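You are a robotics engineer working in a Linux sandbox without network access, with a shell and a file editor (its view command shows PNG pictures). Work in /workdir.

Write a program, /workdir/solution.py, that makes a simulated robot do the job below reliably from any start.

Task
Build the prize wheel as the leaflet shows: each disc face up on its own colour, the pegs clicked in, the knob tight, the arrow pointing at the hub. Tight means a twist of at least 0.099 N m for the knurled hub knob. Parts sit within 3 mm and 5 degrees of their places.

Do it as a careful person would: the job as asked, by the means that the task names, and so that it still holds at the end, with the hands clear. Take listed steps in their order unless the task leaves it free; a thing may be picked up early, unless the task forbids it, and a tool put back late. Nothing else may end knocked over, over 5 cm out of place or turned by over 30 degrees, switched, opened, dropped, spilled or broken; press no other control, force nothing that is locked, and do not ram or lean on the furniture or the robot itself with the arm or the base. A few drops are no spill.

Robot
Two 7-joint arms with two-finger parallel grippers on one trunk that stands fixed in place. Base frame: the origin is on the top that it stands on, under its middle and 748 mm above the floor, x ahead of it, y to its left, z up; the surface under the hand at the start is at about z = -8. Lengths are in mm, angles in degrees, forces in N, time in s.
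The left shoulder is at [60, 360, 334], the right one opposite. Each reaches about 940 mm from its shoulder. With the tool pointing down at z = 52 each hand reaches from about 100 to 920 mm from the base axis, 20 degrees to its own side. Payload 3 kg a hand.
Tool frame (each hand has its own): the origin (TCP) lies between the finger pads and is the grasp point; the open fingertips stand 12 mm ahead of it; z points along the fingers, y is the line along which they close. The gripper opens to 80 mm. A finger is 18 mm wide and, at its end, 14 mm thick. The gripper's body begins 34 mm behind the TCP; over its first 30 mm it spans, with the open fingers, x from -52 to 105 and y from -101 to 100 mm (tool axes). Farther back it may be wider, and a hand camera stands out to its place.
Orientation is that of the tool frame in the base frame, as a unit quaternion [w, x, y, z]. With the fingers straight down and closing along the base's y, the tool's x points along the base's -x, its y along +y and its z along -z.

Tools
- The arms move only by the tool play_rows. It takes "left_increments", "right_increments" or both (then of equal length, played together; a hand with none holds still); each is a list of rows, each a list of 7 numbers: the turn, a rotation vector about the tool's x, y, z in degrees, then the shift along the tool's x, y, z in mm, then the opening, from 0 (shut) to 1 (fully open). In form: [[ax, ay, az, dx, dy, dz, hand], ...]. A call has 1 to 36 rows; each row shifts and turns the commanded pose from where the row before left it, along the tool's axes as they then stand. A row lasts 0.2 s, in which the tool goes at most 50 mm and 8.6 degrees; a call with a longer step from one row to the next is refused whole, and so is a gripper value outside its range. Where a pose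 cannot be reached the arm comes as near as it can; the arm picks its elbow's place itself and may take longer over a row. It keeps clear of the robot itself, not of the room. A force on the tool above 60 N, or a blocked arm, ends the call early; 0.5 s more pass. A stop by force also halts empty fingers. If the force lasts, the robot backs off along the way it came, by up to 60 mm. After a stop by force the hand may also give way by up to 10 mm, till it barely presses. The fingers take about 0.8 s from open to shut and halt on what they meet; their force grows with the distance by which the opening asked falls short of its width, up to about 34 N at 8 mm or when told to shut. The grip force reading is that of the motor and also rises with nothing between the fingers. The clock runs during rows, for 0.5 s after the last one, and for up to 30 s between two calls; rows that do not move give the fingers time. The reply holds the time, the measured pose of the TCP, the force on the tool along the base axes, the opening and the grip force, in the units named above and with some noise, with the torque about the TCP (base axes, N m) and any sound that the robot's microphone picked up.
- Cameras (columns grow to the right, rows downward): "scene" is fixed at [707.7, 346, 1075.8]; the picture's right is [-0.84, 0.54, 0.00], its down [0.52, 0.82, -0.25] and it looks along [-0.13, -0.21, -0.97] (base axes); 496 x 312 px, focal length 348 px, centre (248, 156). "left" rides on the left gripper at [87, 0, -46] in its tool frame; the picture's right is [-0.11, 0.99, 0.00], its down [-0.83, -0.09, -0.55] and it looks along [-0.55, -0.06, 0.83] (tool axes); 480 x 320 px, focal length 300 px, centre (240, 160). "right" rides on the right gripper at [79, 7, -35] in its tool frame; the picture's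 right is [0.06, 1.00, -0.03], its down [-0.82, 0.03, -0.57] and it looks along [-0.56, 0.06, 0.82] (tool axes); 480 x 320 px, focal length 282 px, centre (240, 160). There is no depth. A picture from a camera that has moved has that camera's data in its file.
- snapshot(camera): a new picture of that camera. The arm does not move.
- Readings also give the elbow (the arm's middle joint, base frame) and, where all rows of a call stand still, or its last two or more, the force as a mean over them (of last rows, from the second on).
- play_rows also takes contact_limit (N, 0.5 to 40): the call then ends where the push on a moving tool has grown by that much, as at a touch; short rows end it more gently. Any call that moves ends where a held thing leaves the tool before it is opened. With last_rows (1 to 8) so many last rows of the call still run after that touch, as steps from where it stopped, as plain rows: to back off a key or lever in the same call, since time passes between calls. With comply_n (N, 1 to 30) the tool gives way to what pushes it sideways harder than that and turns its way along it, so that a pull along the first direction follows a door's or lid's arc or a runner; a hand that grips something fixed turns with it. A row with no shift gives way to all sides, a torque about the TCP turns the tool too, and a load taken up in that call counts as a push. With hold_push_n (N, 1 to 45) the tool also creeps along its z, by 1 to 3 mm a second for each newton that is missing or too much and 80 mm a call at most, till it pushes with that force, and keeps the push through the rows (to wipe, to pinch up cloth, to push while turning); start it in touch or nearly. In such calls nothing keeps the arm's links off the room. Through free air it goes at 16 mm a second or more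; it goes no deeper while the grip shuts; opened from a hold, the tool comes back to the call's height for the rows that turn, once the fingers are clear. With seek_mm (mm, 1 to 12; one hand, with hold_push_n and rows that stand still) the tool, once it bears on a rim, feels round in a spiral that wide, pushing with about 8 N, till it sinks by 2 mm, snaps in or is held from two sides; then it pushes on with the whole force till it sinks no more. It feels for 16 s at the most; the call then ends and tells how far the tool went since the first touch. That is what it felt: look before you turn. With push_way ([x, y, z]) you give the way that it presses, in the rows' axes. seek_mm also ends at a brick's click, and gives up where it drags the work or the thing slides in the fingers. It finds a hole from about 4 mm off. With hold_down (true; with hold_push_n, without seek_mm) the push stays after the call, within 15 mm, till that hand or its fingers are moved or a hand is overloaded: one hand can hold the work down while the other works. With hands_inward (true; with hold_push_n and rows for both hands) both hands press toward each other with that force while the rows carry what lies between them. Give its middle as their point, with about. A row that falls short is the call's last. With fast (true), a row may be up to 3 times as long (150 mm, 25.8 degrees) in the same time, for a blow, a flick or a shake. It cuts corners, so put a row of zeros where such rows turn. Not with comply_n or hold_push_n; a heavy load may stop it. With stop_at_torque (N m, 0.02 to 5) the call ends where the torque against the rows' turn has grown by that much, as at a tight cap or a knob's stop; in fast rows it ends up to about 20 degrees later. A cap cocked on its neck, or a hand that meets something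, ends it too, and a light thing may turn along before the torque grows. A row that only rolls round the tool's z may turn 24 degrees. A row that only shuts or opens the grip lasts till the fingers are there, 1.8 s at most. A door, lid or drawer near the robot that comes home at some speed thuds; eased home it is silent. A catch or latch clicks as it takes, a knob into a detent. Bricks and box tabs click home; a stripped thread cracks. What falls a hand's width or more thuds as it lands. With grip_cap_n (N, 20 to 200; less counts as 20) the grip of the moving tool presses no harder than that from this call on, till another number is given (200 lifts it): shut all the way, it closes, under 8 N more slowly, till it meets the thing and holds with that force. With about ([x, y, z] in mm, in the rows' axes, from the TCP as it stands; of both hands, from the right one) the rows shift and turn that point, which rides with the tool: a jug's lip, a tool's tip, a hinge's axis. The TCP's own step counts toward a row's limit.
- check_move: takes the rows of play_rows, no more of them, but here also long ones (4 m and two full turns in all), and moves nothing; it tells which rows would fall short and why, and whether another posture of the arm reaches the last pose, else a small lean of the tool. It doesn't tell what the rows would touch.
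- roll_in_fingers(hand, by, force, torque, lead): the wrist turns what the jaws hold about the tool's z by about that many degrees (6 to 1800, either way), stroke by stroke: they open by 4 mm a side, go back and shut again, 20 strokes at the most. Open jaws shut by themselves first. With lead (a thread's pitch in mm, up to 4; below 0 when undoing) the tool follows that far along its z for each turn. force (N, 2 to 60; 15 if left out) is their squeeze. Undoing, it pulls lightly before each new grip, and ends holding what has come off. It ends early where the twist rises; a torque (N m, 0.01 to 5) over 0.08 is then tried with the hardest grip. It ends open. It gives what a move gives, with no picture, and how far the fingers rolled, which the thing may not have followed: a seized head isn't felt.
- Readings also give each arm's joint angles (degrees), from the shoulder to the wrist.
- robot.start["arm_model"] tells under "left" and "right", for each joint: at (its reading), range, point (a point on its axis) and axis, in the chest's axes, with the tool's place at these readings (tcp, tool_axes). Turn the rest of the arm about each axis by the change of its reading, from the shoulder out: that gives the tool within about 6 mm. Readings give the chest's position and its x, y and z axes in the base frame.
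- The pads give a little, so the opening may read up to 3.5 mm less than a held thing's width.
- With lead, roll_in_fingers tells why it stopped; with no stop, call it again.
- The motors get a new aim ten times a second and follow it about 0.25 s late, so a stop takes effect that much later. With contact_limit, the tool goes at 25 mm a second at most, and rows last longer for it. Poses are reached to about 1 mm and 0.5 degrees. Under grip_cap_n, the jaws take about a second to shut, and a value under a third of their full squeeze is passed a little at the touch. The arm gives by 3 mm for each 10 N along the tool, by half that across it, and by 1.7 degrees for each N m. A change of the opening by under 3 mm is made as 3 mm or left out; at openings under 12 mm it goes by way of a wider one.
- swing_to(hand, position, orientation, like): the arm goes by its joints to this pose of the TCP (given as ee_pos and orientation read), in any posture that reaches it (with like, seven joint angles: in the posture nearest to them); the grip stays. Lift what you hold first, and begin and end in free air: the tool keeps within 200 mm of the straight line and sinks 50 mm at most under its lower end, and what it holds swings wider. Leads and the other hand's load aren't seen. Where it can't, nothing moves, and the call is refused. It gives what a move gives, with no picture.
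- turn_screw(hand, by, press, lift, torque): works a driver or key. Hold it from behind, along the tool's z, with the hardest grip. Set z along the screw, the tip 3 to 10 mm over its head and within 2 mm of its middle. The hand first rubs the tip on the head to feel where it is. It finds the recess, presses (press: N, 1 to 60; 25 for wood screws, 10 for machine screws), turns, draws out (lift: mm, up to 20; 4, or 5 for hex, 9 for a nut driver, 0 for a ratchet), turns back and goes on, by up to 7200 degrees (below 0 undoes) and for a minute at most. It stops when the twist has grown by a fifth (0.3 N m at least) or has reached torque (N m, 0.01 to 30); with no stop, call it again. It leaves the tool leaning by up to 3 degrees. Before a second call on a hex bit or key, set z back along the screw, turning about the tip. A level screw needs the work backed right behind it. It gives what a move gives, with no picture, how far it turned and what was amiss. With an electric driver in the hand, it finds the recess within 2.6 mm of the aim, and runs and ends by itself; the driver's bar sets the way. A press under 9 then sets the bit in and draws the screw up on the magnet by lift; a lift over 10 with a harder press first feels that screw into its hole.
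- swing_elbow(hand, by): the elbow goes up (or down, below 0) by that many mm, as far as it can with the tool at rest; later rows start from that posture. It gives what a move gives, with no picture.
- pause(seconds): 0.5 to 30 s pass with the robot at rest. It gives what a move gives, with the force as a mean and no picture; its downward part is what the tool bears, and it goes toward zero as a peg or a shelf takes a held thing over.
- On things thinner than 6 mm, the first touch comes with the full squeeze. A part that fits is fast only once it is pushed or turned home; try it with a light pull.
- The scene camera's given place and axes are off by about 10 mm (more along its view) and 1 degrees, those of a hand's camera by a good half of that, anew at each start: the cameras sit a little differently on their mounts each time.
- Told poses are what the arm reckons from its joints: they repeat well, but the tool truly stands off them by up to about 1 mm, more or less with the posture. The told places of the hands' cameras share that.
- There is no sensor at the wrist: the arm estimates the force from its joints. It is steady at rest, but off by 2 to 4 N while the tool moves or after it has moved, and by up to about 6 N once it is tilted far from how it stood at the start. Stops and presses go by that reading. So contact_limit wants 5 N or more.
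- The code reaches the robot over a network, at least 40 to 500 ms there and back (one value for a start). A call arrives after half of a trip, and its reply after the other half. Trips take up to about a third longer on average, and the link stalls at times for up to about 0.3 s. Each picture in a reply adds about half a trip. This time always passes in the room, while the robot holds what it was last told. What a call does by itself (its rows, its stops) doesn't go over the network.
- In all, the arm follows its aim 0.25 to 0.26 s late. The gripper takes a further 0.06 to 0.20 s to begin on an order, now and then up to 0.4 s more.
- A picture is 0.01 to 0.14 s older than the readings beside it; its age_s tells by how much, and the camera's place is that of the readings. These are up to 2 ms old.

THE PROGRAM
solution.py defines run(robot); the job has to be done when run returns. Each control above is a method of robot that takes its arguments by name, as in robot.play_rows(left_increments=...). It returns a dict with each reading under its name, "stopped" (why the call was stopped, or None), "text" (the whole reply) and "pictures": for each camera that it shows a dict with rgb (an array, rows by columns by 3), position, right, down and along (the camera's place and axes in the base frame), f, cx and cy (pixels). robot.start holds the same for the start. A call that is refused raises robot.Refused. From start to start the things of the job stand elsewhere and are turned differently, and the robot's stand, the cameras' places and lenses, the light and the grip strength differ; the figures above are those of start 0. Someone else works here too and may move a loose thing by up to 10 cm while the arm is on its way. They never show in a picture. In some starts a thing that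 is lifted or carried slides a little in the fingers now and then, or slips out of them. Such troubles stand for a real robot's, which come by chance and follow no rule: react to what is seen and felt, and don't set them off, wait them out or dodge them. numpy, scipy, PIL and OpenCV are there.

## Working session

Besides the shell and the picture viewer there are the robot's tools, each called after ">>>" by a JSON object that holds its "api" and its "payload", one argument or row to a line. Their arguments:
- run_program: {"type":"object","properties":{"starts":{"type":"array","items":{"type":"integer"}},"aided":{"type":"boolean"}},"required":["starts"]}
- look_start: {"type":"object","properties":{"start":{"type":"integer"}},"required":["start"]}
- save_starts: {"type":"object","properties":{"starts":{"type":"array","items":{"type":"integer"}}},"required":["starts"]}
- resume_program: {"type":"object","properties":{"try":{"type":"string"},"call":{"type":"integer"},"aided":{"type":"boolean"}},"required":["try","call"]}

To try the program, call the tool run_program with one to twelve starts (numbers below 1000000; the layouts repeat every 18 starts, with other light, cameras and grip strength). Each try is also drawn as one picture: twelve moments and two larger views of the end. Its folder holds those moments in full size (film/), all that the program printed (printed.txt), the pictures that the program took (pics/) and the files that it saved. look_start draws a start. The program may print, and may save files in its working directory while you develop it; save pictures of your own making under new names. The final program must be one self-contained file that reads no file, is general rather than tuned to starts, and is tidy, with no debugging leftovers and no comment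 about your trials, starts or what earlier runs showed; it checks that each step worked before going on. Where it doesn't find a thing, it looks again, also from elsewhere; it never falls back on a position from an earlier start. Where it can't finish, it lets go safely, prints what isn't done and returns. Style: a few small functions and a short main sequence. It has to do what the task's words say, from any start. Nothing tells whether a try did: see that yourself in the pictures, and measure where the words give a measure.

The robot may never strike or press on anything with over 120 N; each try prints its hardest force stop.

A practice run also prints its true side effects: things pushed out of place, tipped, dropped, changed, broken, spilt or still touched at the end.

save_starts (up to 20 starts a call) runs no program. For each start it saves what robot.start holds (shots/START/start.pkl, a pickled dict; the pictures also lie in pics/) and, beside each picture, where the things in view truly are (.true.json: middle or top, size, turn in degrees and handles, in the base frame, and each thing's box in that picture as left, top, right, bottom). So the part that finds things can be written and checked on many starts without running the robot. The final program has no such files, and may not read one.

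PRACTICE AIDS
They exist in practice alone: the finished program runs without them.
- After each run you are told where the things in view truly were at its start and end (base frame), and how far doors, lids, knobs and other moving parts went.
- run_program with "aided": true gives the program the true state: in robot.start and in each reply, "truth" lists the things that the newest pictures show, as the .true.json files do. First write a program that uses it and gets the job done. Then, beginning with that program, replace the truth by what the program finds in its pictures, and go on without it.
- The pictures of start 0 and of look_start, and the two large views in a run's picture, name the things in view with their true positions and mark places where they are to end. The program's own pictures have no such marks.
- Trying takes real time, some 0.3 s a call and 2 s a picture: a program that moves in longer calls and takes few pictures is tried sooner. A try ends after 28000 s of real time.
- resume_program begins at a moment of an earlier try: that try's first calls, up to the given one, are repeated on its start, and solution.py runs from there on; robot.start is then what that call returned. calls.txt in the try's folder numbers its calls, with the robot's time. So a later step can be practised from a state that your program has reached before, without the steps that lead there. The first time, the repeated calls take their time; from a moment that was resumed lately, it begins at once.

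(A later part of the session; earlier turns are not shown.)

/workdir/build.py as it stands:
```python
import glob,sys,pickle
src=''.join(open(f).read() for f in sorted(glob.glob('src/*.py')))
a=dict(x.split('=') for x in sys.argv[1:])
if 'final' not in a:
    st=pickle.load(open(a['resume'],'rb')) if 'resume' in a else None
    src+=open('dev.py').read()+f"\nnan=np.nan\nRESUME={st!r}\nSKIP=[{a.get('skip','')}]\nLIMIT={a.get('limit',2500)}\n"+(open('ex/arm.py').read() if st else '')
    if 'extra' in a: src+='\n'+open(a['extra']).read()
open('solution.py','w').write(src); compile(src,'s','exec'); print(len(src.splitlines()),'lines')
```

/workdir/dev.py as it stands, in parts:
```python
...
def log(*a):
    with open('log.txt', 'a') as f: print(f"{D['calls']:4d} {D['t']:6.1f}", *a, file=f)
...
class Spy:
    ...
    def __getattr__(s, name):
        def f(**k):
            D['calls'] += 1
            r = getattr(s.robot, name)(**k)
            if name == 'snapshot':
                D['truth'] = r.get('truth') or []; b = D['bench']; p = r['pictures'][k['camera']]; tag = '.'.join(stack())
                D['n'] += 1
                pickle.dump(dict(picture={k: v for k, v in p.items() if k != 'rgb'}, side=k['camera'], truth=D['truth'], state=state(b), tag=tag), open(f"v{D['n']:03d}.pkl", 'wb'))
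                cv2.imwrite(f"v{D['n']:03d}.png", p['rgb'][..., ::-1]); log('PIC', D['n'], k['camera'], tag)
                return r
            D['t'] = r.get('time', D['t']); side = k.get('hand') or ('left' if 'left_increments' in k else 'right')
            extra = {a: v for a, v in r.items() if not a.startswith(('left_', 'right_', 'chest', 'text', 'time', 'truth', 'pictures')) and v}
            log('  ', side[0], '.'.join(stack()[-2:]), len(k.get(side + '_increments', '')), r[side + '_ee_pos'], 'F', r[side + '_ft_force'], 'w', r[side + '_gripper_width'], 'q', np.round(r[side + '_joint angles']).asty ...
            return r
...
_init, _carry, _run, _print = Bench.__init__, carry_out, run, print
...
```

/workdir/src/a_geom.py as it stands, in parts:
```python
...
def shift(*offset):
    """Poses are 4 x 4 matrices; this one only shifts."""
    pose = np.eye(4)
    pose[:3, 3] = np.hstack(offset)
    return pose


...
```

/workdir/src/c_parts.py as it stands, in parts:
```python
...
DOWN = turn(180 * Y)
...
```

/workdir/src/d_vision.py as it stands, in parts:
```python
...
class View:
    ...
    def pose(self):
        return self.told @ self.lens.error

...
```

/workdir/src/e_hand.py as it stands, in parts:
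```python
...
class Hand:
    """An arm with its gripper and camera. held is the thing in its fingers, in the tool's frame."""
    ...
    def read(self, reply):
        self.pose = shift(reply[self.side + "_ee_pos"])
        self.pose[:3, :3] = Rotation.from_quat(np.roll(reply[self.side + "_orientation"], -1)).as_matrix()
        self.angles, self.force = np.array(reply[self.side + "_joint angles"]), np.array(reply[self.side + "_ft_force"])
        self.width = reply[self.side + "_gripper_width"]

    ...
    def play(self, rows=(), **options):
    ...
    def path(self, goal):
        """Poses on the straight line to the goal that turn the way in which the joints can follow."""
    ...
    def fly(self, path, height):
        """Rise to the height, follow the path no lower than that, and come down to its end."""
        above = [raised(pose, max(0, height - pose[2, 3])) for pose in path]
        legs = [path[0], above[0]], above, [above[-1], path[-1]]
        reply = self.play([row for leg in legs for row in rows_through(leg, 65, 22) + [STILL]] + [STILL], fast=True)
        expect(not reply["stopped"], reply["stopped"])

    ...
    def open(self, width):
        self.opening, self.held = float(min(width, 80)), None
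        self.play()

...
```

>>> {"api": "run_program", "payload": {
  "starts": [0,1,6,7],
  "aided": true
}}

```text
start 0: the program ran to its end; ended at 484 s after 164 calls; force stops 0; side effects: pw blue is still touched; picture: runs/013_start0/film.png
truly, at the start (base frame, mm): prize wheel stand middle [511.0, 15.0, 30.0], turned 95.0 degrees; nylon bearing middle [642.0, -191.0, 11.0], turned 160.0 degrees; six-colour prize wheel middle [468.0, -267.0, 23.0], turned -127.0 degrees; red prize disc middle [514.0, 431.0, 12.0], turned 16.0 degrees; green prize disc middle [480.0, 348.0, 12.0], turned 98.0 degrees; orange prize disc middle [368.0, 284.0, 12.0], turned 136.0 degrees; blue prize disc middle [426.0, 438.0, 12.0], turned 64.0 degrees; purple prize disc middle [430.0, 264.0, 12.0], turned -127.0 degrees; pointer post middle [631.0, -354.0, 42.0], turned -149.0 degrees; arrow pointer middle [589.0, 513.0, -2.0], turned 98.0 degrees; rim peg middle [586.0, 158.0, -2.0], turned -55.0 degrees; rim peg middle [571.0, 255.0, 22.0], turned 24.0 degrees; rim peg middle [592.0, 339.0, 22.0], turned 128.0 degrees; rim peg middle [695.0, 117.0, -2.0], turned -157.0 degrees; rim peg middle [657.0, 218.0, 10.0], turned 156.0 degrees; rim peg middle [656.0, 270.0, 10.0], turned 85.0 degrees
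truly, at the end (base frame, mm): prize wheel stand middle [511.0, 11.0, 30.0], turned 95.0 degrees; six-colour prize wheel middle [511.0, 11.0, 42.0], turned -175.0 degrees; red prize disc middle [514.0, 431.0, 12.0], turned 16.0 degrees; yellow prize disc middle [407.0, 376.0, 12.0], turned 110.0 degrees; green prize disc middle [480.0, 348.0, 12.0], turned 98.0 degrees; orange prize disc middle [368.0, 284.0, 12.0], turned 136.0 degrees; blue prize disc middle [480.0, 530.0, 231.0], turned 6.0 degrees; purple prize disc middle [430.0, 264.0, 12.0], turned -127.0 degrees; pointer post middle [631.0, -354.0, 42.0], turned -149.0 degrees; arrow pointer middle [589.0, 513.0, -2.0], turned 98.0 degrees; rim peg middle [587.0, 157.0, -2.0], turned -57.0 degrees; rim peg middle [695.0, 117.0, -2.0], turned -157.0 degrees; rim peg middle [657.0, 218.0, 10.0], turned 156.0 degrees; rim peg middle [656.0, 270.0, 10.0], turned 85.0 degrees; knurled hub knob middle [511.0, 11.0, 70.0], turned -32.0 degrees; red station plug middle [496.0, 533.0, -2.0], turned 90.0 degrees
Mishap: the wheel is no longer where it was
Mishap: the wheel is no longer where it was
Mishap: the wheel is no longer where it was
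Mishap: the wheel is no longer where it was
Not done: the discs, the pegs, the post, the arrow
end 483.8 calls 164 pics 54

start 1: the program ran to its end; ended at 551 s after 227 calls; force stops 0; side effects: pw purple is still touched; picture: runs/013_start1/film.png
truly, at the start (base frame, mm): prize wheel stand middle [484.0, 28.0, 31.0], turned 85.0 degrees; nylon bearing middle [636.0, -234.0, 12.0], turned 112.0 degrees; six-colour prize wheel middle [467.0, -273.0, 24.0], turned 39.0 degrees; red prize disc middle [379.0, 351.0, 8.0], turned -119.0 degrees; yellow prize disc middle [510.0, 326.0, 13.0], turned -144.0 degrees; green prize disc middle [411.0, 271.0, 13.0], turned -175.0 degrees; orange prize disc middle [373.0, 459.0, 1.0], turned 58.0 degrees; blue prize disc middle [507.0, 442.0, 13.0], turned -6.0 degrees; purple prize disc middle [486.0, 250.0, 13.0], turned 25.0 degrees; pointer post middle [598.0, -398.0, 43.0], turned -158.0 degrees; arrow pointer middle [616.0, 503.0, 0.0], turned -155.0 degrees; rim peg middle [563.0, 177.0, 0.0], turned 12.0 degrees; rim peg middle [569.0, 262.0, 11.0], turned 135.0 degrees; rim peg middle [620.0, 385.0, 11.0], turned 94.0 degrees; rim peg middle [628.0, 163.0, 0.0], turned -174.0 degrees; rim peg middle [695.0, 243.0, 11.0], turned 114.0 degrees
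truly, at the end (base frame, mm): prize wheel stand middle [476.0, 20.0, 31.0], turned 84.0 degrees; six-colour prize wheel middle [476.0, 21.0, 43.0], turned 55.0 degrees; red prize disc middle [379.0, 351.0, 8.0], turned -119.0 degrees; yellow prize disc middle [510.0, 326.0, 13.0], turned -144.0 degrees; green prize disc middle [411.0, 271.0, 13.0], turned -175.0 degrees; orange prize disc middle [503.0, -37.0, 40.0], turned 160.0 degrees; blue prize disc middle [439.0, -32.0, 40.0], turned 5.0 degrees; purple prize disc middle [480.0, 530.0, 227.0], turned 16.0 degrees; pointer post middle [598.0, -398.0, 43.0], turned -158.0 degrees; arrow pointer middle [616.0, 503.0, 0.0], turned -155.0 degrees; rim peg middle [569.0, 262.0, 11.0], turned 135.0 degrees; rim peg middle [620.0, 385.0, 11.0], turned 94.0 degrees; rim peg middle [628.0, 163.0, 0.0], turned -174.0 degrees; rim peg middle [695.0, 243.0, 11.0], turned 114.0 degrees; rim peg middle [669.0, 333.0, 25.0], turned 83.0 degrees; knurled hub knob middle [476.0, 20.0, 70.0], turned -51.0 degrees
Mishap: the wheel is no longer where it was
Mishap: the wheel is no longer where it was
Mishap: the wheel is no longer where it was
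Mishap: the wheel is no longer where it was
Not done: the discs, the pegs, the post, the arrow
end 550.7 calls 227 pics 72

start 6: the program ran to its end; ended at 507 s after 210 calls; force stops 0; side effects: pw peg1 is still touched; picture: runs/013_start6/film.png
truly, at the start (base frame, mm): prize wheel stand middle [445.0, 131.0, 33.0], turned -95.0 degrees; nylon bearing middle [684.0, 29.0, 3.0], turned -61.0 degrees; six-colour prize wheel middle [515.0, -205.0, 26.0], turned -46.0 degrees; red prize disc middle [334.0, 380.0, 12.0], turned 41.0 degrees; yellow prize disc middle [385.0, 309.0, 16.0], turned 149.0 degrees; green prize disc middle [493.0, 421.0, 16.0], turned 109.0 degrees; orange prize disc middle [336.0, 485.0, 11.0], turned 175.0 degrees; blue prize disc middle [467.0, 308.0, 16.0], turned 2.0 degrees; purple prize disc middle [464.0, 484.0, 16.0], turned -84.0 degrees; pointer post middle [673.0, -270.0, 44.0], turned 100.0 degrees; arrow pointer middle [618.0, 512.0, 14.0], turned -62.0 degrees; rim peg middle [532.0, 312.0, 14.0], turned 150.0 degrees; rim peg middle [564.0, 334.0, 25.0], turned 174.0 degrees; rim peg middle [576.0, 416.0, 14.0], turned -162.0 degrees; rim peg middle [616.0, 294.0, 14.0], turned 139.0 degrees; rim peg middle [612.0, 347.0, 26.0], turned -14.0 degrees
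truly, at the end (base frame, mm): prize wheel stand middle [441.0, 131.0, 33.0], turned -95.0 degrees; six-colour prize wheel middle [441.0, 131.0, 44.0], turned -94.0 degrees; yellow prize disc middle [385.0, 309.0, 16.0], turned 149.0 degrees; green prize disc middle [493.0, 421.0, 16.0], turned 109.0 degrees; blue prize disc middle [467.0, 308.0, 16.0], turned 2.0 degrees; purple prize disc middle [390.0, 165.0, 41.0], turned -41.0 degrees; pointer post middle [673.0, -270.0, 44.0], turned 101.0 degrees; arrow pointer middle [618.0, 512.0, 14.0], turned -62.0 degrees; rim peg middle [532.0, 312.0, 14.0], turned 150.0 degrees; rim peg middle [484.0, 529.0, 228.0], turned 124.0 degrees; rim peg middle [576.0, 416.0, 14.0], turned -162.0 degrees; rim peg middle [616.0, 294.0, 14.0], turned 139.0 degrees; rim peg middle [659.0, 405.0, 3.0], turned -19.0 degrees; knurled hub knob middle [441.0, 131.0, 70.0], turned -2.0 degrees; blue station plug middle [496.0, -397.0, 3.0], turned 95.0 degrees; green station plug middle [493.0, -358.0, 3.0], turned -85.0 degrees
Mishap: the spindle is not to be seen
Mishap: the wheel is no longer where it was
Mishap: the wheel is no longer where it was
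Mishap: the wheel is no longer where it was
Mishap: the wheel is no longer where it was
Not done: the pegs, the post, the arrow
end 507.4 calls 210 pics 71

start 7: the program ran to its end; ended at 759 s after 302 calls; force stops 0; side effects: pw peg2 is still touched; picture: runs/013_start7/film.png
truly, at the start (base frame, mm): prize wheel stand middle [475.0, 27.0, 36.0], turned 83.0 degrees; nylon bearing middle [654.0, -231.0, 17.0], turned 113.0 degrees; six-colour prize wheel middle [463.0, -303.0, 29.0], turned -30.0 degrees; red prize disc middle [365.0, 312.0, 7.0], turned 111.0 degrees; yellow prize disc middle [582.0, 384.0, 18.0], turned -125.0 degrees; green prize disc middle [469.0, 194.0, 18.0], turned 130.0 degrees; orange prize disc middle [415.0, 434.0, 13.0], turned 149.0 degrees; blue prize disc middle [519.0, 248.0, 18.0], turned -90.0 degrees; purple prize disc middle [513.0, 308.0, 18.0], turned -102.0 degrees; pointer post middle [618.0, -388.0, 47.0], turned -118.0 degrees; arrow pointer middle [728.0, 372.0, 17.0], turned 129.0 degrees; rim peg middle [614.0, 171.0, 5.0], turned -102.0 degrees; rim peg middle [572.0, 226.0, 17.0], turned 153.0 degrees; rim peg middle [657.0, 279.0, 17.0], turned 129.0 degrees; rim peg middle [658.0, 165.0, 10.0], turned -36.0 degrees; rim peg middle [721.0, 257.0, 17.0], turned -161.0 degrees
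truly, at the end (base frame, mm): prize wheel stand middle [472.0, 23.0, 36.0], turned 74.0 degrees; six-colour prize wheel middle [472.0, 23.0, 47.0], turned -46.0 degrees; red prize disc middle [365.0, 312.0, 7.0], turned 111.0 degrees; yellow prize disc middle [582.0, 384.0, 18.0], turned -125.0 degrees; green prize disc middle [469.0, 194.0, 18.0], turned 130.0 degrees; orange prize disc middle [415.0, 434.0, 13.0], turned 149.0 degrees; blue prize disc middle [490.0, 83.0, 45.0], turned 168.0 degrees; purple prize disc middle [513.0, 308.0, 18.0], turned -102.0 degrees; pointer post middle [618.0, -389.0, 47.0], turned -119.0 degrees; arrow pointer middle [728.0, 372.0, 17.0], turned 129.0 degrees; rim peg middle [614.0, 171.0, 5.0], turned -102.0 degrees; rim peg middle [494.0, -66.0, 55.0], turned 145.0 degrees; rim peg middle [479.0, -409.0, 224.0], turned 75.0 degrees; rim peg middle [658.0, 165.0, 10.0], turned -33.0 degrees; rim peg middle [406.0, -40.0, 55.0], turned 88.0 degrees; rim peg middle [714.0, 310.0, 17.0], turned 103.0 degrees
Mishap: the wheel is no longer where it was
Mishap: the wheel is no longer where it was
Mishap: the wheel is no longer where it was
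Mishap: the wheel is no longer where it was
Not done: the pegs, the post, the arrow
end 758.6 calls 302 pics 87
```

```bash
cd /workdir
ls runs/013_start1 | head -8; grep -v "TRAVEL\|travel.fly\|PIC" runs/013_start1/log.txt | cut -c1-210 | sed 's/q \[.*\] {/{/; s/q \[[^]]*\]//' | head -120
```

```text
calls.txt
film
film.png
log.txt
pics
printed.txt
s0000.pkl
s0047.pkl
   0    0.0 ===== bearing_is_on
  12   23.1    r measure_wheel.move 2 [466.4, -274.0, 61.2] F [-1.1, 0.6, 1.0] w 0.0 {"right joints allow a turn about the tool's z of": '[150.0, -270.0]'}
  13   24.7    r measure_wheel.feel_to 8 [466.9, -272.7, 53.9] F [0.2, 0.9, 2.8] w 0.0 {'stopped': 'stopped in row 5 (right hand): the force on the tool changed by as much as was asked; the 
  14   26.6    r measure_wheel.move 2 [465.1, -273.5, 101.8] F [0.2, 0.2, 0.1] w 0.0 {"right joints allow a turn about the tool's z of": '[150.0, -220.0]'}
  20   34.0 SCAN 
        0.48 hue 18 bearing [ 636.  -235.     7.4] tilt 0 ERR [-0.  -1.   1.4] true tilt 0 nylon 
        0.33 hue 1 bearing [ 515.  -232.9   15.4] tilt 0 ERR [-121.     1.1    9.4] true tilt 0 nylon 
        0.30 hue -132 bearing [ 477.9 -329.5   15.4] tilt 0 ERR [-158.1  -95.5    9.4] true tilt 0 nylon 
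        0.29 hue -40 bearing [ 523.1 -293.8   -4.6] tilt 0 ERR [-112.9  -59.8  -10.6] true tilt 0 nylon 
        0.41 hue 26 knob [ 674.8 -145.6   -4.6] tilt 0
        0.29 hue -131 knob [ 479.6 -351.    -4.6] tilt 0
        0.22 hue 21 knob [ 475.1 -187.8   -4.6] tilt 0
        0.19 hue 17 post [ 597.4 -400.5   -4.6] tilt 0 ERR [ -0.6  -2.5 -10.6] true tilt 0 pointe
        0.18 hue 8 post [ 550.5 -236.4    7.4] tilt 0 ERR [-47.5 161.6   1.4] true tilt 0 pointe
        0.15 hue 17 post [ 560.1 -282.8    7.4] tilt 0 ERR [-37.9 115.2   1.4] true tilt 0 pointe
        0.14 hue 4 post [ 564.1 -258.1    7.4] tilt 0 ERR [-33.9 139.9   1.4] true tilt 0 pointe
        0.12 hue 1 post [ 519.1 -254.7   15.4] tilt 0 ERR [-78.9 143.3   9.4] true tilt 0 pointe
        0.11 hue 18 post [ 530.5 -351.4   15.4] tilt 0 ERR [-67.5  46.6   9.4] true tilt 0 pointe
        0.09 hue 23 post [594.5  -9.6   7.4] tilt 0 ERR [ -3.5 388.4   1.4] true tilt 0 pointe
        0.09 hue 25 post [587.6 -81.8  -4.6] tilt 0 ERR [-10.4 316.2 -10.6] true tilt 0 pointe
  20   34.0 MEASURE_WHEEL size 1.001 table -4.6 [-3.2  3.5  4.8] wheel [ 466.5 -273.4   15.4] tilt 0 ERR [-0.5 -0.4  1.4] true tilt 0 six-co
  26   55.0 VIEW_FIXTURE spindle [484.   28.1  13.4] tilt 0 ERR [0.  0.1 1.9] true tilt 0 prize [([240.0, 240.0, 75.0], [-6.0, 68.0])]
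  30   61.0 INSPECT guess [ 636.  -235.     7.4] 0.48 -> bearing [ 636.4 -234.7    5.8] tilt 0 ERR [ 0.3 -0.7 -0.2] true tilt 0 nylon  c 0.53
  30   61.0 BEST_GRIP [ 636.3 -234.7   20.8] x [ 0.9 -0.5  0. ] open 68 crowd 0.6
  33   66.1    r close_in.move 2 [636.8, -234.4, 37.9] F [-2.1, 1.6, 0.9] w 68.0 {"right joints allow a turn about the tool's z of": '[300.0, -100.0]'}
  34   66.9    r close_in.move 1 [636.2, -234.9, 35.2] F [-0.9, 0.1, 0.8] w 68.0 {"right joints allow a turn about the tool's z of": '[300.0, -100.0]'}
  35   67.7    r close_in.move 1 [636.2, -235.0, 30.6] F [-1.5, 0.3, 1.4] w 68.0 {"right joints allow a turn about the tool's z of": '[300.0, -100.0]'}
  36   69.0    r pick.feel_to 4 [635.9, -234.2, 21.0] F [-1.5, -0.5, 2.5] w 68.0 {"right joints allow a turn about the tool's z of": '[300.0, -100.0]'}
  37   70.7    r grip.open 1 [635.7, -234.2, 20.8] F [-1.3, -0.6, 2.6] w 52.2 {"right joints allow a turn about the tool's z of": '[300.0, -100.0]'}
  38   72.0    r pick.move 4 [635.6, -234.3, 44.9] F [-0.7, -0.5, 0.1] w 52.2 {"right joints allow a turn about the tool's z of": '[300.0, -100.0]'}
  40   74.8 HOVER goal [484.6  27.5  27.8] x [0.6 0.8 0. ] crowd 16.3 held [ 0.1 -0.8 14.4] bearing [483.9  28.8  93.9] tilt 0 ERR [-1.1 -0.2  0.9] true tilt 1 nylon 
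  41   75.7    r close_in.move 1 [485.2, 27.5, 94.8] F [-1.0, 0.6, 1.0] w 52.2 {"right joints allow a turn about the tool's z of": '[350.0, -50.0]'}
  42   76.5    r close_in.move 1 [484.2, 27.2, 90.7] F [-0.7, 1.9, 0.3] w 52.2 {"right joints allow a turn about the tool's z of": '[350.0, -50.0]'}
  43   77.2    r close_in.move 1 [484.8, 28.0, 88.5] F [-1.5, 1.0, -0.3] w 52.2 {"right joints allow a turn about the tool's z of": '[350.0, -50.0]'}
  44   79.3    r lower.feel_to 26 [484.8, 27.7, 75.0] F [-1.2, -0.3, 2.9] w 52.2 {'stopped': 'stopped in row 8 (right hand): the force on the tool changed by as much as was asked; the co
  44   79.3 LOWER 47.2 off [0.2 0.2]
  45   87.6    r seat.press 7 [479.8, 24.3, 34.3] F [-4.1, 1.7, 1.2] w 52.2 {'stopped': 'stopped in row 7 (right hand): it sank and bears again, or is held from two sides; the commanded 
  46   88.6    r let_go.open 1 [479.9, 24.2, 34.3] F [-2.6, 0.8, 0.3] w 61.1 {"right joints allow a turn about the tool's z of": '[350.0, -50.0]'}
  47   89.5    r let_go.move 2 [480.1, 23.3, 69.1] F [-1.2, 0.5, 0.0] w 61.1 {"right joints allow a turn about the tool's z of": '[350.0, -50.0]'}
  47   89.5 ===== bearing_is_on
  57  107.6 VIEW_FIXTURE spindle [479.5  24.6  13.4] tilt 0 ERR [-0.5 -0.4  1.9] true tilt 0 prize [([240.0, 240.0, 75.0], [-6.0, 68.0])]
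  57  107.6 ===== wheel_is_on
  61  113.6 VIEW_WHEEL wheel [ 466.4 -273.6   15.4] tilt 0 ERR [-0.6 -0.6  1.4] true tilt 0 six-co yaw 38.7 sup 0.74
  61  113.6 BEST_GRIP [ 466.4 -273.6   35.4] x [-0.9  0.4 -0. ] open 40 crowd 3.7
  64  118.0    r close_in.move 2 [465.8, -273.5, 64.2] F [-0.5, 1.1, 2.8] w 40.2 {"right joints allow a turn about the tool's z of": '[130.0, -290.0]'}
  65  118.8    r close_in.move 1 [466.9, -272.5, 59.9] F [0.0, -0.5, 1.2] w 40.2 {"right joints allow a turn about the tool's z of": '[130.0, -290.0]'}
  66  119.5    r close_in.move 1 [465.7, -273.5, 56.8] F [-0.8, -0.3, 0.9] w 40.2 {"right joints allow a turn about the tool's z of": '[130.0, -290.0]'}
  67  121.9    r pick.feel_to 9 [465.8, -272.9, 34.9] F [-0.4, -0.2, 0.6] w 40.2 {"right joints allow a turn about the tool's z of": '[130.0, -290.0]'}
  68  122.9    r grip.open 1 [465.5, -273.1, 34.9] F [-1.6, -2.2, 6.3] w 33.9 {"right joints allow a turn about the tool's z of": '[130.0, -290.0]'}
  69  124.2    r pick.move 4 [465.8, -272.5, 59.4] F [1.1, 0.0, -1.4] w 33.9 {"right joints allow a turn about the tool's z of": '[130.0, -290.0]'}
  71  127.5 HOVER goal [479.5  25.5  53.4] x [-1.   0.1 -0. ] crowd 0.5 held [-0.1 -0.9 20. ] wheel [479.6  23.5  97. ] tilt 0 ERR [-0.4 -0.5  1. ] true tilt 0 six-co
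  72  128.4    r close_in.move 1 [479.4, 25.2, 108.7] F [-1.8, -0.3, -0.7] w 33.9 {"right joints allow a turn about the tool's z of": '[110.0, -290.0]'}
  73  129.1    r close_in.move 1 [480.1, 25.6, 105.1] F [-1.7, 0.6, 0.6] w 33.9 {"right joints allow a turn about the tool's z of": '[110.0, -290.0]'}
  74  129.9    r close_in.move 1 [479.3, 25.6, 101.0] F [-0.2, 0.7, 0.1] w 33.9 {"right joints allow a turn about the tool's z of": '[110.0, -290.0]'}
  75  132.0    r lower.feel_to 21 [479.4, 25.8, 89.0] F [-1.2, 0.3, -2.1] w 33.9 {'stopped': 'stopped in row 8 (right hand): the force on the tool changed by as much as was asked; the comman
  75  132.0 LOWER 35.6 off [-0.1  0.3]
  76  139.8    r seat.press 7 [477.4, 22.7, 54.0] F [-0.7, 1.3, 0.4] w 33.9 {'stopped': 'stopped in row 7 (right hand): it sank and bears again, or is held from two sides; the commanded pose is 
  77  141.2    r let_go.open 1 [477.4, 22.7, 53.9] F [-1.1, 1.2, 0.4] w 43.0 {"right joints allow a turn about the tool's z of": '[110.0, -290.0]'}
  78  142.2    r let_go.move 2 [476.4, 22.6, 88.9] F [-0.2, 0.6, 1.4] w 43.0 {"right joints allow a turn about the tool's z of": '[110.0, -290.0]'}
  78  142.2 ===== wheel_is_on
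  82  147.6 VIEW_WHEEL wheel [477.9  22.   33.4] tilt 0 ERR [-0.1 -1.   0.4] true tilt 0 six-co yaw 54.6 sup 0.65
  82  147.6 ===== knob_is_tight
  86  153.9 INSPECT guess [ 674.8 -145.6   -4.6] 0.41 -> knob [ 674.4 -144.5   -6.4] tilt 2 c 0.50
  86  153.9 BEST_GRIP [ 674.4 -145.     8.1] x [-0.1 -1.  -0. ] open 45 crowd 1.1
  89  157.5    r close_in.move 2 [674.4, -145.9, 30.6] F [-0.4, -0.5, 0.2] w 46.1 {"right joints allow a turn about the tool's z of": '[220.0, -170.0]'}
  90  158.3    r close_in.move 1 [675.0, -144.5, 27.8] F [-2.4, -0.3, 0.5] w 46.1 {"right joints allow a turn about the tool's z of": '[220.0, -170.0]'}
  91  159.0    r close_in.move 1 [673.6, -146.3, 24.0] F [-1.9, 0.4, 1.5] w 46.1 {"right joints allow a turn about the tool's z of": '[220.0, -170.0]'}
  92  161.0    r pick.feel_to 7 [675.1, -144.8, 7.9] F [-1.3, 1.5, 1.7] w 46.1 {"right joints allow a turn about the tool's z of": '[220.0, -170.0]'}
  93  162.4    r grip.open 1 [675.2, -144.8, 8.0] F [-1.2, 1.3, 1.8] w 30.9 {"right joints allow a turn about the tool's z of": '[220.0, -170.0]'}
  94  163.9    r pick.move 4 [674.8, -145.5, 32.2] F [0.0, 0.4, -0.4] w 30.9 {"right joints allow a turn about the tool's z of": '[220.0, -170.0]'}
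  96  167.0 HOVER goal [476.6  20.1  75.8] x [-0.6 -0.8  0. ] crowd 0.2 held [-2.3  0.1 13.9] knob [479.3  24.7  88.8] tilt 0
  97  167.8    r close_in.move 1 [476.9, 19.7, 94.8] F [-0.1, 0.3, 1.4] w 30.9 {"right joints allow a turn about the tool's z of": '[170.0, -230.0]'}
  98  168.6    r close_in.move 1 [476.7, 19.9, 92.1] F [0.6, -0.1, 0.9] w 30.9 {"right joints allow a turn about the tool's z of": '[170.0, -230.0]'}
  99  169.3    r close_in.move 1 [476.7, 20.4, 88.7] F [0.9, -0.1, 0.2] w 30.9 {"right joints allow a turn about the tool's z of": '[170.0, -230.0]'}
 100  170.9    r lower.feel_to 7 [477.1, 20.6, 82.8] F [1.0, 0.5, 0.7] w 30.9 {'stopped': 'stopped in row 5 (right hand): the force on the tool changed by as much as was asked; the commanded pos
 100  170.9 LOWER 7.0 off [0.5 0.5]
 101  237.6    r screw_knob 0 [476.2, 21.8, 79.6] F [-0.4, 0.3, 0.7] w 48.2 {'fingers rolled': '1050.0', 'strokes': '7'}
 102  303.5    r screw_knob 0 [476.2, 20.4, 76.2] F [0.0, 0.6, 0.6] w 48.2 {'fingers rolled': '900.0', 'strokes': '6'}
 103  328.2    r screw_knob 0 [475.4, 20.6, 75.7] F [-2.4, -0.1, 0.7] w 47.7 {'stopped': 'the twist at the wrist rose to the torque asked for', 'fingers rolled': '64.0', 'strokes': '3'}
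 104  329.2    r let_go.open 1 [475.4, 20.6, 75.7] F [-2.4, -0.1, 0.7] w 56.6 {"right joints allow a turn about the tool's z of": '[110.0, -290.0]'}
 105  330.1    r let_go.move 2 [475.2, 20.2, 105.3] F [-0.8, 0.7, -0.1] w 56.6 {"right joints allow a turn about the tool's z of": '[110.0, -290.0]'}
 105  330.1 ===== knob_is_tight
 109  335.3 VIEW_WHEEL wheel [475.9  19.3  33.4] tilt 0 ERR [-0.1 -0.7  0.4] true tilt 0 six-co yaw 54.5 sup 0.67
 124  359.9 SCAN 
        0.59 hue -130 disc [505.7 443.5   7.4] tilt 0 ERR [-1.3  1.5  1.9] true tilt 0 blue p
        0.54 hue 7 disc [373.4 459.2  -4.6] tilt 0 ERR [0.4 0.2 1.9] true tilt 0 orange
        0.53 hue -56 disc [484.8 249.8   7.4] tilt 0 ERR [-1.2 -0.2  1.9] true tilt 0 purple
        0.47 hue 115 disc [410.4 270.9   7.4] tilt 0 ERR [-0.6 -0.1  1.9] true tilt 0 green 
        0.45 hue 23 disc [508.3 326.8   7.4] tilt 0 ERR [-1.7  0.8  1.9] true tilt 0 yellow
        0.40 hue 1 disc [377.8 350.7  -4.6] tilt 0 ERR [-1.2 -0.3 -5.1] true tilt 20 red pr
        0.37 hue 1 disc [505.9  84.6  33.4] tilt 0 ERR [  19.9 -165.4   27.9] true tilt 0 purple
        0.34 hue 23 disc [445.8  89.5  33.4] tilt 0 ERR [ -40.2 -160.5   27.9] true tilt 0 purple
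 130  376.6 SCAN 
        0.59 hue -130 disc [505.7 443.5   7.4] tilt 0 ERR [-1.3  1.5  1.9] true tilt 0 blue p
        0.54 hue 7 disc [373.4 459.2  -4.6] tilt 0 ERR [0.4 0.2 1.9] true tilt 0 orange
        0.53 hue -56 disc [484.8 249.8   7.4] tilt 0 ERR [-1.2 -0.2  1.9] true tilt 0 purple
        0.47 hue 115 disc [410.4 270.9   7.4] tilt 0 ERR [-0.6 -0.1  1.9] true tilt 0 green 
        0.45 hue 23 disc [508.3 326.8   7.4] tilt 0 ERR [-1.7  0.8  1.9] true tilt 0 yellow
        0.40 hue 1 disc [377.8 350.7  -4.6] tilt 0 ERR [-1.2 -0.3 -5.1] true tilt 20 red pr
        0.37 hue 1 disc [505.9  84.6  33.4] tilt 0 ERR [  19.9 -165.4   27.9] true tilt 0 purple
        0.34 hue 23 disc [445.8  89.5  33.4] tilt 0 ERR [ -40.2 -160.5   27.9] true tilt 0 purple
        0.46 hue 22 arrow [606.  498.9  -4.6] tilt 0 ERR [-1.4 -0.   1.4] true tilt 0 arrow 
        0.18 hue 3 arrow [531.8  89.5  33.4] tilt 0 ERR [ -90.8 -406.7   39.4] true tilt 0 arrow 
        0.36 hue 19 peg [668.1 333.3  24.4] tilt 0 ERR [ 48.1 -51.7  13.4] true tilt 90 rim pe
        0.35 hue 18 peg [618.1 384.7  13.4] tilt 90 ERR [-1.9 -0.3  2.4] true tilt 90 rim pe
        0.34 hue 19 peg [568.8 260.2  13.4] tilt 90 ERR [-0.2 -1.8  2.4] true tilt 90 rim pe
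        0.30 hue 27 peg [628.8 163.1   1.4] tilt 90 ERR [0.8 0.1 1.4] true tilt 90 rim pe
        0.30 hue 28 peg [563.7 176.7   1.4] tilt 90 ERR [ 0.7 -0.3  1.4] true tilt 90 rim pe
        0.24 hue 27 peg [755.6 313.4   1.4] tilt 90 ERR [60.6 70.4 -9.6] true tilt 90 rim pe
        0.24 hue 18 peg [696.1 244.5  13.4] tilt 90 ERR [1.1 1.5 2.4] true tilt 90 rim pe
        0.19 hue -13 peg [532.   44.8  39.4] tilt 90 ERR [ -31.  -132.2   39.4] true tilt 90 rim pe
        0.19 hue 16 peg [501.3 240.8  24.4] tilt 0 ERR [-67.7 -21.2  13.4] true tilt 90 rim pe
        0.18 hue 28 peg [749.8 350.   13.4] tilt 90 ERR [ 54.8 107.    2.4] true tilt 90 rim pe
        0.16 hue 6 peg [519.1  95.7  19.4] tilt 90 ERR [-43.9 -81.3  19.4] true tilt 90 rim pe
 130  376.6 ===== discs_are_in
 134  410.4 VIEW_WHEEL wheel [475.8  19.5  33.4] tilt 0 ERR [-0.2 -0.5  0.4] true tilt 0 six-co yaw 55.6 sup 0.73
 134  410.4 TAKE_STOCK {'knob': [0], 'disc': [0, 2, 5], 'peg': [3]}
 138  418.1 INSPECT guess [505.7 443.5   7.4] 0.59 -> disc [506.7 442.    5.3] tilt 2 ERR [-0.3 -0.3 -0.2] true tilt 0 blue p c 0.60
 138  418.1 BEST_GRIP [506.8 441.3  22.8] x [-0.8 -0.5 -0. ] open 58 crowd 0.2
 141  422.7    l close_in.move 3 [507.3, 440.3, 40.4] F [-0.1, 1.8, -0.5] w 57.9 {"left joints allow a turn about the tool's z of": '[260.0, -160.0]'}
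```

```bash
cd /workdir; python3 - <<'EOF'
s=open('dev.py').read()
s=s.replace("('left_', 'right_', 'chest',","('left', 'right', 'stopped in', 'chest',")
s=s.replace("{a: str(v)[:110] for a, v in extra.items()} or '')","{a[:8]: str(v).split('hand): ')[-1][:70].replace('the force on the tool changed by as much as was asked; the commanded p', 'TOUCH') for a, v in extra.items()} or '')")
open('dev.py','w').write(s)
EOF
cat > ex/x1.py <<'EOF'
def run(robot):
    h=Hand(robot,'left'); h.fly(h.path(shift(560,120,120)@DOWN),0)
    C=h.pose[:3,3].copy()
    def go(tag,ds,**k):
        out=[]
        for d in ds:
            d=np.atleast_2d(d).astype(float); h.play([np.r_[0,0,0,x*[-1,1,-1]] for x in d],**k); C[:]+=d.sum(0); out.append(h.pose[:3,3]-C)
        o=np.array(out); _print(tag); [_print('  ',a,o[:,i]) for i,a in enumerate('xyz')]
    go('still',[0*Z]*5)
    go('down1',[-Z]*14)
    go('x.3',[.3*X]*10+[-.3*X]*10)
    go('y.3',[.3*Y]*10+[-.3*Y]*10)
    go('updown',[8*Z,-8*Z]*7)
    go('updown slow',[[8*Z],[-2*Z]*4]*6,contact_limit=6)
    go('down4',[-4*Z]*10)
    go('down4 settle',[[4*Z,0*Z,0*Z,0*Z,0*Z]]*10)
EOF
python3 build.py extra=ex/x1.py; grep -h "MEASURE" runs/013*/log.txt; grep -h "VIEW_FIX\|VIEW_WH\|LOWER\|HOVER\|seat.press\|screw_knob 0\|TAKE_ST\|PRINT" runs/013_start{7,6}/log.txt | cut -c1-170 | sed 's/q \[.*//'
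```

```text
1356 lines
  20   39.5 MEASURE_WHEEL size 1.016 table -6.1 [  6.8   1.4 -23.8] wheel [ 468.3 -267.4   14.2] tilt 0 ERR [ 0.3 -0.4  1.4] true tilt 0 six-co
  20   34.0 MEASURE_WHEEL size 1.001 table -4.6 [-3.2  3.5  4.8] wheel [ 466.5 -273.4   15.4] tilt 0 ERR [-0.5 -0.4  1.4] true tilt 0 six-co
  20   36.0 MEASURE_WHEEL size 0.947 table -1.1 [-2.9 -5.6 -8.2] wheel [ 514.5 -204.9   17.9] tilt 0 ERR [-0.5  0.1  1.3] true tilt 0 six-co
  20   40.3 MEASURE_WHEEL size 0.980 table 1.2 [ 0.9  5.2 -5.4] wheel [ 463.1 -303.3   20.8] tilt 0 ERR [ 0.1 -0.3  1.6] true tilt 0 six-co
  27   67.3 VIEW_FIXTURE spindle [475.7  27.4  18.8] tilt 0 ERR [0.7 0.4 1.9] true tilt 0 prize [([234.0, 234.0, 73.0], [-1.0, 73.0])]
  41   90.5 HOVER goal [474.3  27.4  32.9] x [-1.  -0.1  0. ] crowd 15.2 held [-1.5 -0.2 14. ] bearing [475.8  26.9  99.3] tilt 0 ERR [ 0.8 -0.1  0.1] true tilt 1 nylon 
  45   99.7 LOWER 5.5 off [0.5 0.6]
  51  108.8 VIEW_FIXTURE spindle [475.5  27.8  18.8] tilt 0 ERR [ 0.5 -0.2  1.9] true tilt 0 prize [([234.0, 234.0, 73.0], [-1.0, 73.0])]
  55  116.0 VIEW_WHEEL wheel [ 463.1 -303.3   20.8] tilt 0 ERR [ 0.1 -0.3  1.6] true tilt 0 six-co yaw 29.9 sup 0.71
  65  133.3 HOVER goal [475.2  27.8  58.4] x [-1.  -0.1 -0. ] crowd 0.4 held [-0.2 -0.1 20. ] wheel [474.3  28.1 101.7] tilt 0 ERR [0.3 0.1 1.5] true tilt 0 six-co
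  69  142.0 LOWER 0.5 off [-0.2  0.3]
  75  150.8 VIEW_WHEEL wheel [475.7  28.1  38.4] tilt 0 ERR [0.7 0.1 1.2] true tilt 0 six-co yaw 21.7 sup 0.62
  89  175.7 HOVER goal [474.8  28.6  82.4] x [-1.  -0.1  0. ] crowd 0.2 held [-0.9 -0.7 16.1] knob [476.9  27.3  91.8] tilt 0
  93  181.1 LOWER 6.0 off [ 0.4 -0.1]
  94  249.7    r screw_knob 0 [474.0, 27.0, 87.1] F [0.8, 0.1, -0.8] w 46.6 
  95  317.6    r screw_knob 0 [472.8, 22.5, 84.7] F [0.5, 0.7, 0.3] w 47.6 
  96  344.5    r screw_knob 0 [472.5, 23.6, 83.5] F [-0.2, -0.1, 0.3] w 47.4 
 102  353.6 VIEW_WHEEL wheel [472.9  24.   38.4] tilt 0 ERR [ 0.9 -0.   1.2] true tilt 0 six-co yaw 14.8 sup 0.61
 127  438.3 VIEW_WHEEL wheel [472.2  24.4  38.4] tilt 0 ERR [0.2 0.4 1.2] true tilt 0 six-co yaw 15.4 sup 0.71
 127  438.3 TAKE_STOCK {'knob': [], 'disc': [0, 2, 3, 4, 5], 'peg': [1]}
 141  462.9 HOVER goal [487.9  84.3  54.9] x [-0.5  0.9 -0. ] crowd 3.8 held [-0.2 -0.1 17.3] disc [489.1  85.1  63.3] tilt 0 ERR [ 0.2  0.1 -0.4] true tilt 3 blue p
 145  468.4 LOWER -0.3 off [ 0.3 -0.4]
 151  477.2 VIEW_WHEEL wheel [472.4  23.6  38.4] tilt 0 ERR [0.4 0.6 1.2] true tilt 0 six-co yaw 15.1 sup 0.65
 151  477.2 TAKE_STOCK {'knob': [0], 'disc': [0, 1, 2, 3, 4, 5], 'peg': [1]}
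 155  485.5 VIEW_WHEEL wheel [472.3  23.5  38.4] tilt 0 ERR [0.3 0.5 1.2] true tilt 0 six-co yaw 15.1 sup 0.68
 155  485.5 TAKE_STOCK {'knob': [0], 'disc': [0, 1, 3, 4, 5], 'peg': [1]}
 182  534.3 PRINT Mishap: the wheel is no longer where it was
 187  542.3 VIEW_WHEEL wheel [472.8  23.5  38.4] tilt 0 ERR [0.8 0.5 1.2] true tilt 0 six-co yaw 14.5 sup 0.64
 187  542.3 TAKE_STOCK {'knob': [0], 'disc': [3], 'peg': [1]}
 189  545.8 HOVER goal [495.9 -66.8  73.5] x [-0.3 -1.   0. ] crowd 0.1 held [-0.6 -0.4 16.7] peg [497.2 -64.5  76.5] tilt 0 ERR [ 1.2  0.5 -0.5] true tilt 1 rim pe
 193  551.6 LOWER 3.7 off [0.4 1.1]
 203  568.3 VIEW_WHEEL wheel [472.9  23.4  38.4] tilt 0 ERR [-0.1  0.4  1.2] true tilt 0 six-co yaw 14.1 sup 0.60
 203  568.3 TAKE_STOCK {'knob': [0], 'disc': [1, 3], 'peg': [4]}
 241  649.9 HOVER goal [404.7 -42.1  73.4] x [-1.  -0.2  0. ] crowd 0.1 held [-1.6 -0.2 16.3] peg [408.4 -41.   77.8] tilt 0 ERR [ 1.4  0.  -0.2] true tilt 0 rim pe
 245  655.6 LOWER 3.2 off [0.8 0.5]
 254  670.0 VIEW_WHEEL wheel [472.9  23.1  38.4] tilt 0 ERR [0.9 0.1 1.2] true tilt 0 six-co yaw 13.2 sup 0.58
 254  670.0 TAKE_STOCK {'knob': [0], 'disc': [0, 1, 2], 'peg': [3, 4]}
 286  728.8 PRINT Mishap: the wheel is no longer where it was
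 291  737.4 VIEW_WHEEL wheel [473.1  23.1  38.4] tilt 0 ERR [1.1 0.1 1.2] true tilt 0 six-co yaw 13.3 sup 0.58
 291  737.4 TAKE_STOCK {'knob': [0], 'disc': [2, 3], 'peg': [3, 4]}
 293  741.1 PRINT Mishap: the wheel is no longer where it was
 298  749.7 VIEW_WHEEL wheel [472.8  23.1  38.4] tilt 0 ERR [0.8 0.1 1.2] true tilt 0 six-co yaw 13.3 sup 0.60
 298  749.7 TAKE_STOCK {'knob': [0], 'disc': [0, 2, 3, 5], 'peg': [3, 4]}
 300  753.4 PRINT Mishap: the wheel is no longer where it was
 301  755.1 PRINT Not done: the pegs, the post, the arrow
 302  758.6 PRINT end 758.6 calls 302 pics 87
  26   58.1 VIEW_FIXTURE spindle [444.4 130.6  16. ] tilt 0 ERR [-0.6 -0.4  1.4] true tilt 0 prize [([227.0, 227.0, 71.0], [-3.0, 68.0])]
  40   78.7 HOVER goal [443.6 130.   29.4] x [-0.8 -0.6 -0. ] crowd 15.2 held [-1.  -0.1 13.5] bearing [444.3 130.   97.2] tilt 0 ERR [ 0.3 -0.  -0.1] true tilt 1 nylon 
  44   84.4 LOWER 32.0 off [0.3 0.6]
  45   91.7    r seat.press 7 [440.6, 130.9, 33.8] F [1.3, 0.9, -1.2] w 48.5 
  59  112.8 PRINT Mishap: the spindle is not to be seen
  64  120.8 VIEW_FIXTURE spindle [440.3 131.2  16. ] tilt 0 ERR [-0.7 -0.8  1.4] true tilt 0 prize [([227.0, 227.0, 71.0], [-3.0, 68.0])]
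  68  127.0 VIEW_WHEEL wheel [ 514.3 -205.3   17.9] tilt 0 ERR [-0.7 -0.3  1.3] true tilt 0 six-co yaw 13.8 sup 0.75
  78  141.9 HOVER goal [439.9 130.8  54.1] x [-0.6 -0.8  0. ] crowd 0.4 held [-0.6  0.  19.2] wheel [440.4 131.3  99.5] tilt 0 ERR [0.3 0.2 1. ] true tilt 0 six-co
  82  149.4 LOWER 0.4 off [0.2 0.2]
  88  157.9 VIEW_WHEEL wheel [440.5 131.1  34.9] tilt 0 ERR [-0.5 -0.9  0.4] true tilt 0 six-co yaw -35.4 sup 0.70
 108  186.8 HOVER goal [439.5 129.9  75.1] x [-0.6 -0.8 -0. ] crowd 0.2 held [-1.5 -0.  13.3] knob [441.3 132.3  86.3] tilt 0
 112  191.3 LOWER 6.2 off [0.1 0. ]
 113  258.7    r screw_knob 0 [440.7, 131.0, 77.3] F [2.0, 2.0, -0.8] w 45.5 
 114  320.6    r screw_knob 0 [440.3, 131.2, 75.6] F [-0.5, 1.3, -1.8] w 45.1 
 120  328.3 VIEW_WHEEL wheel [440.3 130.7  34.9] tilt 0 ERR [ 0.3 -0.3  0.4] true tilt 0 six-co yaw -35.6 sup 0.72
 145  408.5 VIEW_WHEEL wheel [439.9 131.5  34.9] tilt 0 ERR [-0.1  0.5  0.4] true tilt 0 six-co yaw -35.2 sup 0.76
 145  408.5 TAKE_STOCK {'knob': [], 'disc': [0, 1, 2, 4, 5], 'peg': []}
 159  430.6 HOVER goal [390.6 167.2  51.2] x [-1.  -0.2 -0. ] crowd 1.0 held [-0.7 -0.3 17. ] disc [390.2 166.4  61.3] tilt 0 ERR [ 1.2  0.5 -0.6] true tilt 1 purple
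 163  435.3 LOWER -0.2 off [0.2 0.3]
 169  444.0 VIEW_WHEEL wheel [440.4 131.   34.9] tilt 0 ERR [-0.6  0.   0.4] true tilt 0 six-co yaw -33.3 sup 0.68
 169  444.0 TAKE_STOCK {'knob': [], 'disc': [0, 1, 2, 3, 4, 5], 'peg': []}
 173  450.8 VIEW_WHEEL wheel [440.2 131.2  34.9] tilt 0 ERR [-0.8  0.2  0.4] true tilt 0 six-co yaw -33.3 sup 0.72
 173  450.8 TAKE_STOCK {'knob': [], 'disc': [0, 1, 2, 3, 4, 5], 'peg': [2]}
 187  471.9 PRINT Mishap: the wheel is no longer where it was
 192  478.9 VIEW_WHEEL wheel [440.2 131.1  34.9] tilt 0 ERR [-0.8  0.1  0.4] true tilt 0 six-co yaw -33.3 sup 0.72
 192  478.9 TAKE_STOCK {'knob': [], 'disc': [0, 1, 2, 3, 4, 5], 'peg': [2, 4]}
 194  482.1 PRINT Mishap: the wheel is no longer where it was
 199  489.2 VIEW_WHEEL wheel [440.  131.1  34.9] tilt 0 ERR [-1.   0.1  0.4] true tilt 0 six-co yaw -33.3 sup 0.71
 199  489.2 TAKE_STOCK {'knob': [], 'disc': [0, 1, 3, 4], 'peg': [2, 4]}
 201  492.5 PRINT Mishap: the wheel is no longer where it was
 206  499.5 VIEW_WHEEL wheel [440.1 130.9  34.9] tilt 0 ERR [-0.9 -0.1  0.4] true tilt 0 six-co yaw -33.3 sup 0.71
 206  499.5 TAKE_STOCK {'knob': [], 'disc': [0, 1, 2, 4, 5], 'peg': []}
 208  502.8 PRINT Mishap: the wheel is no longer where it was
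 209  504.1 PRINT Not done: the pegs, the post, the arrow
 210  507.4 PRINT end 507.4 calls 210 pics 71
```

>>> {"api": "run_program", "payload": {
  "starts": [0],
  "aided": true
}}

```text
start 0: the program ran to its end; ended at 121 s after 106 calls; force stops 0; side effects: none; picture: runs/014_start0/film.png
truly, at the start (base frame, mm): prize wheel stand middle [511.0, 15.0, 30.0], turned 95.0 degrees; nylon bearing middle [642.0, -191.0, 11.0], turned 160.0 degrees; six-colour prize wheel middle [468.0, -267.0, 23.0], turned -127.0 degrees; red prize disc middle [514.0, 431.0, 12.0], turned 16.0 degrees; green prize disc middle [480.0, 348.0, 12.0], turned 98.0 degrees; orange prize disc middle [368.0, 284.0, 12.0], turned 136.0 degrees; blue prize disc middle [426.0, 438.0, 12.0], turned 64.0 degrees; purple prize disc middle [430.0, 264.0, 12.0], turned -127.0 degrees; pointer post middle [631.0, -354.0, 42.0], turned -149.0 degrees; arrow pointer middle [589.0, 513.0, -2.0], turned 98.0 degrees; rim peg middle [586.0, 158.0, -2.0], turned -55.0 degrees; rim peg middle [571.0, 255.0, 22.0], turned 24.0 degrees; rim peg middle [592.0, 339.0, 22.0], turned 128.0 degrees; rim peg middle [695.0, 117.0, -2.0], turned -157.0 degrees; rim peg middle [657.0, 218.0, 10.0], turned 156.0 degrees; rim peg middle [656.0, 270.0, 10.0], turned 85.0 degrees
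truly, at the end (base frame, mm): prize wheel stand middle [511.0, 15.0, 30.0], turned 95.0 degrees; nylon bearing middle [642.0, -191.0, 11.0], turned 160.0 degrees; six-colour prize wheel middle [468.0, -267.0, 23.0], turned -127.0 degrees; red prize disc middle [514.0, 431.0, 12.0], turned 16.0 degrees; yellow prize disc middle [407.0, 376.0, 12.0], turned 110.0 degrees; green prize disc middle [480.0, 348.0, 12.0], turned 98.0 degrees; orange prize disc middle [368.0, 284.0, 12.0], turned 136.0 degrees; blue prize disc middle [426.0, 438.0, 12.0], turned 64.0 degrees; purple prize disc middle [430.0, 264.0, 12.0], turned -127.0 degrees; pointer post middle [631.0, -354.0, 42.0], turned -149.0 degrees; arrow pointer middle [589.0, 513.0, -2.0], turned 98.0 degrees; rim peg middle [586.0, 158.0, -2.0], turned -55.0 degrees; rim peg middle [571.0, 255.0, 22.0], turned 24.0 degrees; rim peg middle [592.0, 339.0, 22.0], turned 128.0 degrees; rim peg middle [695.0, 117.0, -2.0], turned -157.0 degrees; rim peg middle [657.0, 218.0, 10.0], turned 156.0 degrees
still
   x [-0.3 -0.3 -0.2 -0.2 -0.2]
   y [ 0.1  0.1 -0.1 -0.1 -0.1]
   z [-0.1 -0.1 -0.2 -0.1 -0.1]
down1
   x [ 0.1 -0.1 -0.2 -0.2 -0.3 -0.2 -0.2 -0.2 -0.3 -0.2 -0.1 -0.1 -0.1 -0.2]
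   y [ 0.  -0.1  0.  -0.2 -0.1  0.2  0.   0.   0.   0.3  0.1  0.1  0.1  0.1]
   z [-0.5 -0.4 -0.4 -0.3 -0.4 -0.4 -0.7 -0.5 -0.5 -0.6 -0.6 -0.5 -0.9 -0.9]
x.3
   x [-0.4  0.6  0.3 -0.1 -0.3  0.2 -0.1 -0.4 -0.1  0.5  0.8  0.3  0.7  1.   0.   0.2  0.5  0.8  1.1  0.5]
   y [0.1 0.2 0.2 0.2 0.2 0.  0.1 0.1 0.9 0.3 0.3 0.6 0.5 0.5 0.  0.2 0.2 0.2 0.2 1.1]
   z [-0.7 -0.6 -0.5 -0.5 -0.5 -0.7 -0.7 -0.7 -0.7 -0.7 -0.7 -0.2 -0.3 -0.3 -0.7 -0.7 -0.7 -0.7 -0.7 -0.5]
y.3
   x [0.5 0.5 0.5 0.5 0.3 0.3 0.3 0.3 0.9 0.8 0.8 0.8 0.1 0.1 0.1 0.1 0.3 0.3 0.3 0.3]
   y [ 0.7  0.5  0.2 -0.1  0.6  0.2 -0.1 -0.4  0.3 -0.   0.3  0.6  0.1  0.4  0.7  1.  -0.2  0.1  0.4  0.7]
   z [-0.5 -0.5 -0.5 -0.5 -0.5 -0.6 -0.6 -0.6 -0.7 -0.7 -0.7 -0.7 -0.7 -0.7 -0.7 -0.7 -0.8 -0.7 -0.7 -0.7]
updown
   x [ 0.1  0.2  0.   0.5  0.1  0.6  0.1  0.4  0.1  0.2 -0.1  0.1 -0.1  0.4]
   y [0.3 0.3 0.4 0.1 0.5 0.2 0.5 0.2 0.4 0.2 0.5 0.4 0.7 0.3]
   z [ 0.   0.   0.   0.  -0.2  0.3 -0.6 -0.8 -0.2  0.1 -0.2 -0.8 -0.6 -0.3]
updown slow
   x [0.1 0.4 0.4 0.2 0.3 0.1 0.4 0.5 0.5 0.6 0.4 0.6]
   y [ 0.6  0.1  0.7  0.4  0.6  0.3  0.6  0.1  0.2 -0.1  0.4  0.1]
   z [-0.5 -0.2  0.1 -0.3  0.  -0.1 -0.6 -0.3 -0.4 -0.5 -0.3  0.1]
down4
   x [0.6 0.5 0.2 0.3 0.5 0.5 0.6 0.5 0.7 0.8]
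   y [0.1 0.2 0.3 0.5 0.4 0.3 0.5 0.4 0.5 0.4]
   z [-0.7 -0.5  0.2 -0.5 -0.4 -0.4 -0.2 -0.3 -0.1 -0.6]
down4 settle
   x [0.8 0.8 0.9 1.  0.5 0.7 0.4 0.7 0.4 0.2]
   y [0.3 0.4 0.4 0.4 0.5 0.4 0.5 0.4 0.4 0.3]
   z [-0.4 -0.5 -0.4 -0.6 -0.6 -0.3 -0.2 -0.3 -0.5 -0.4]
```

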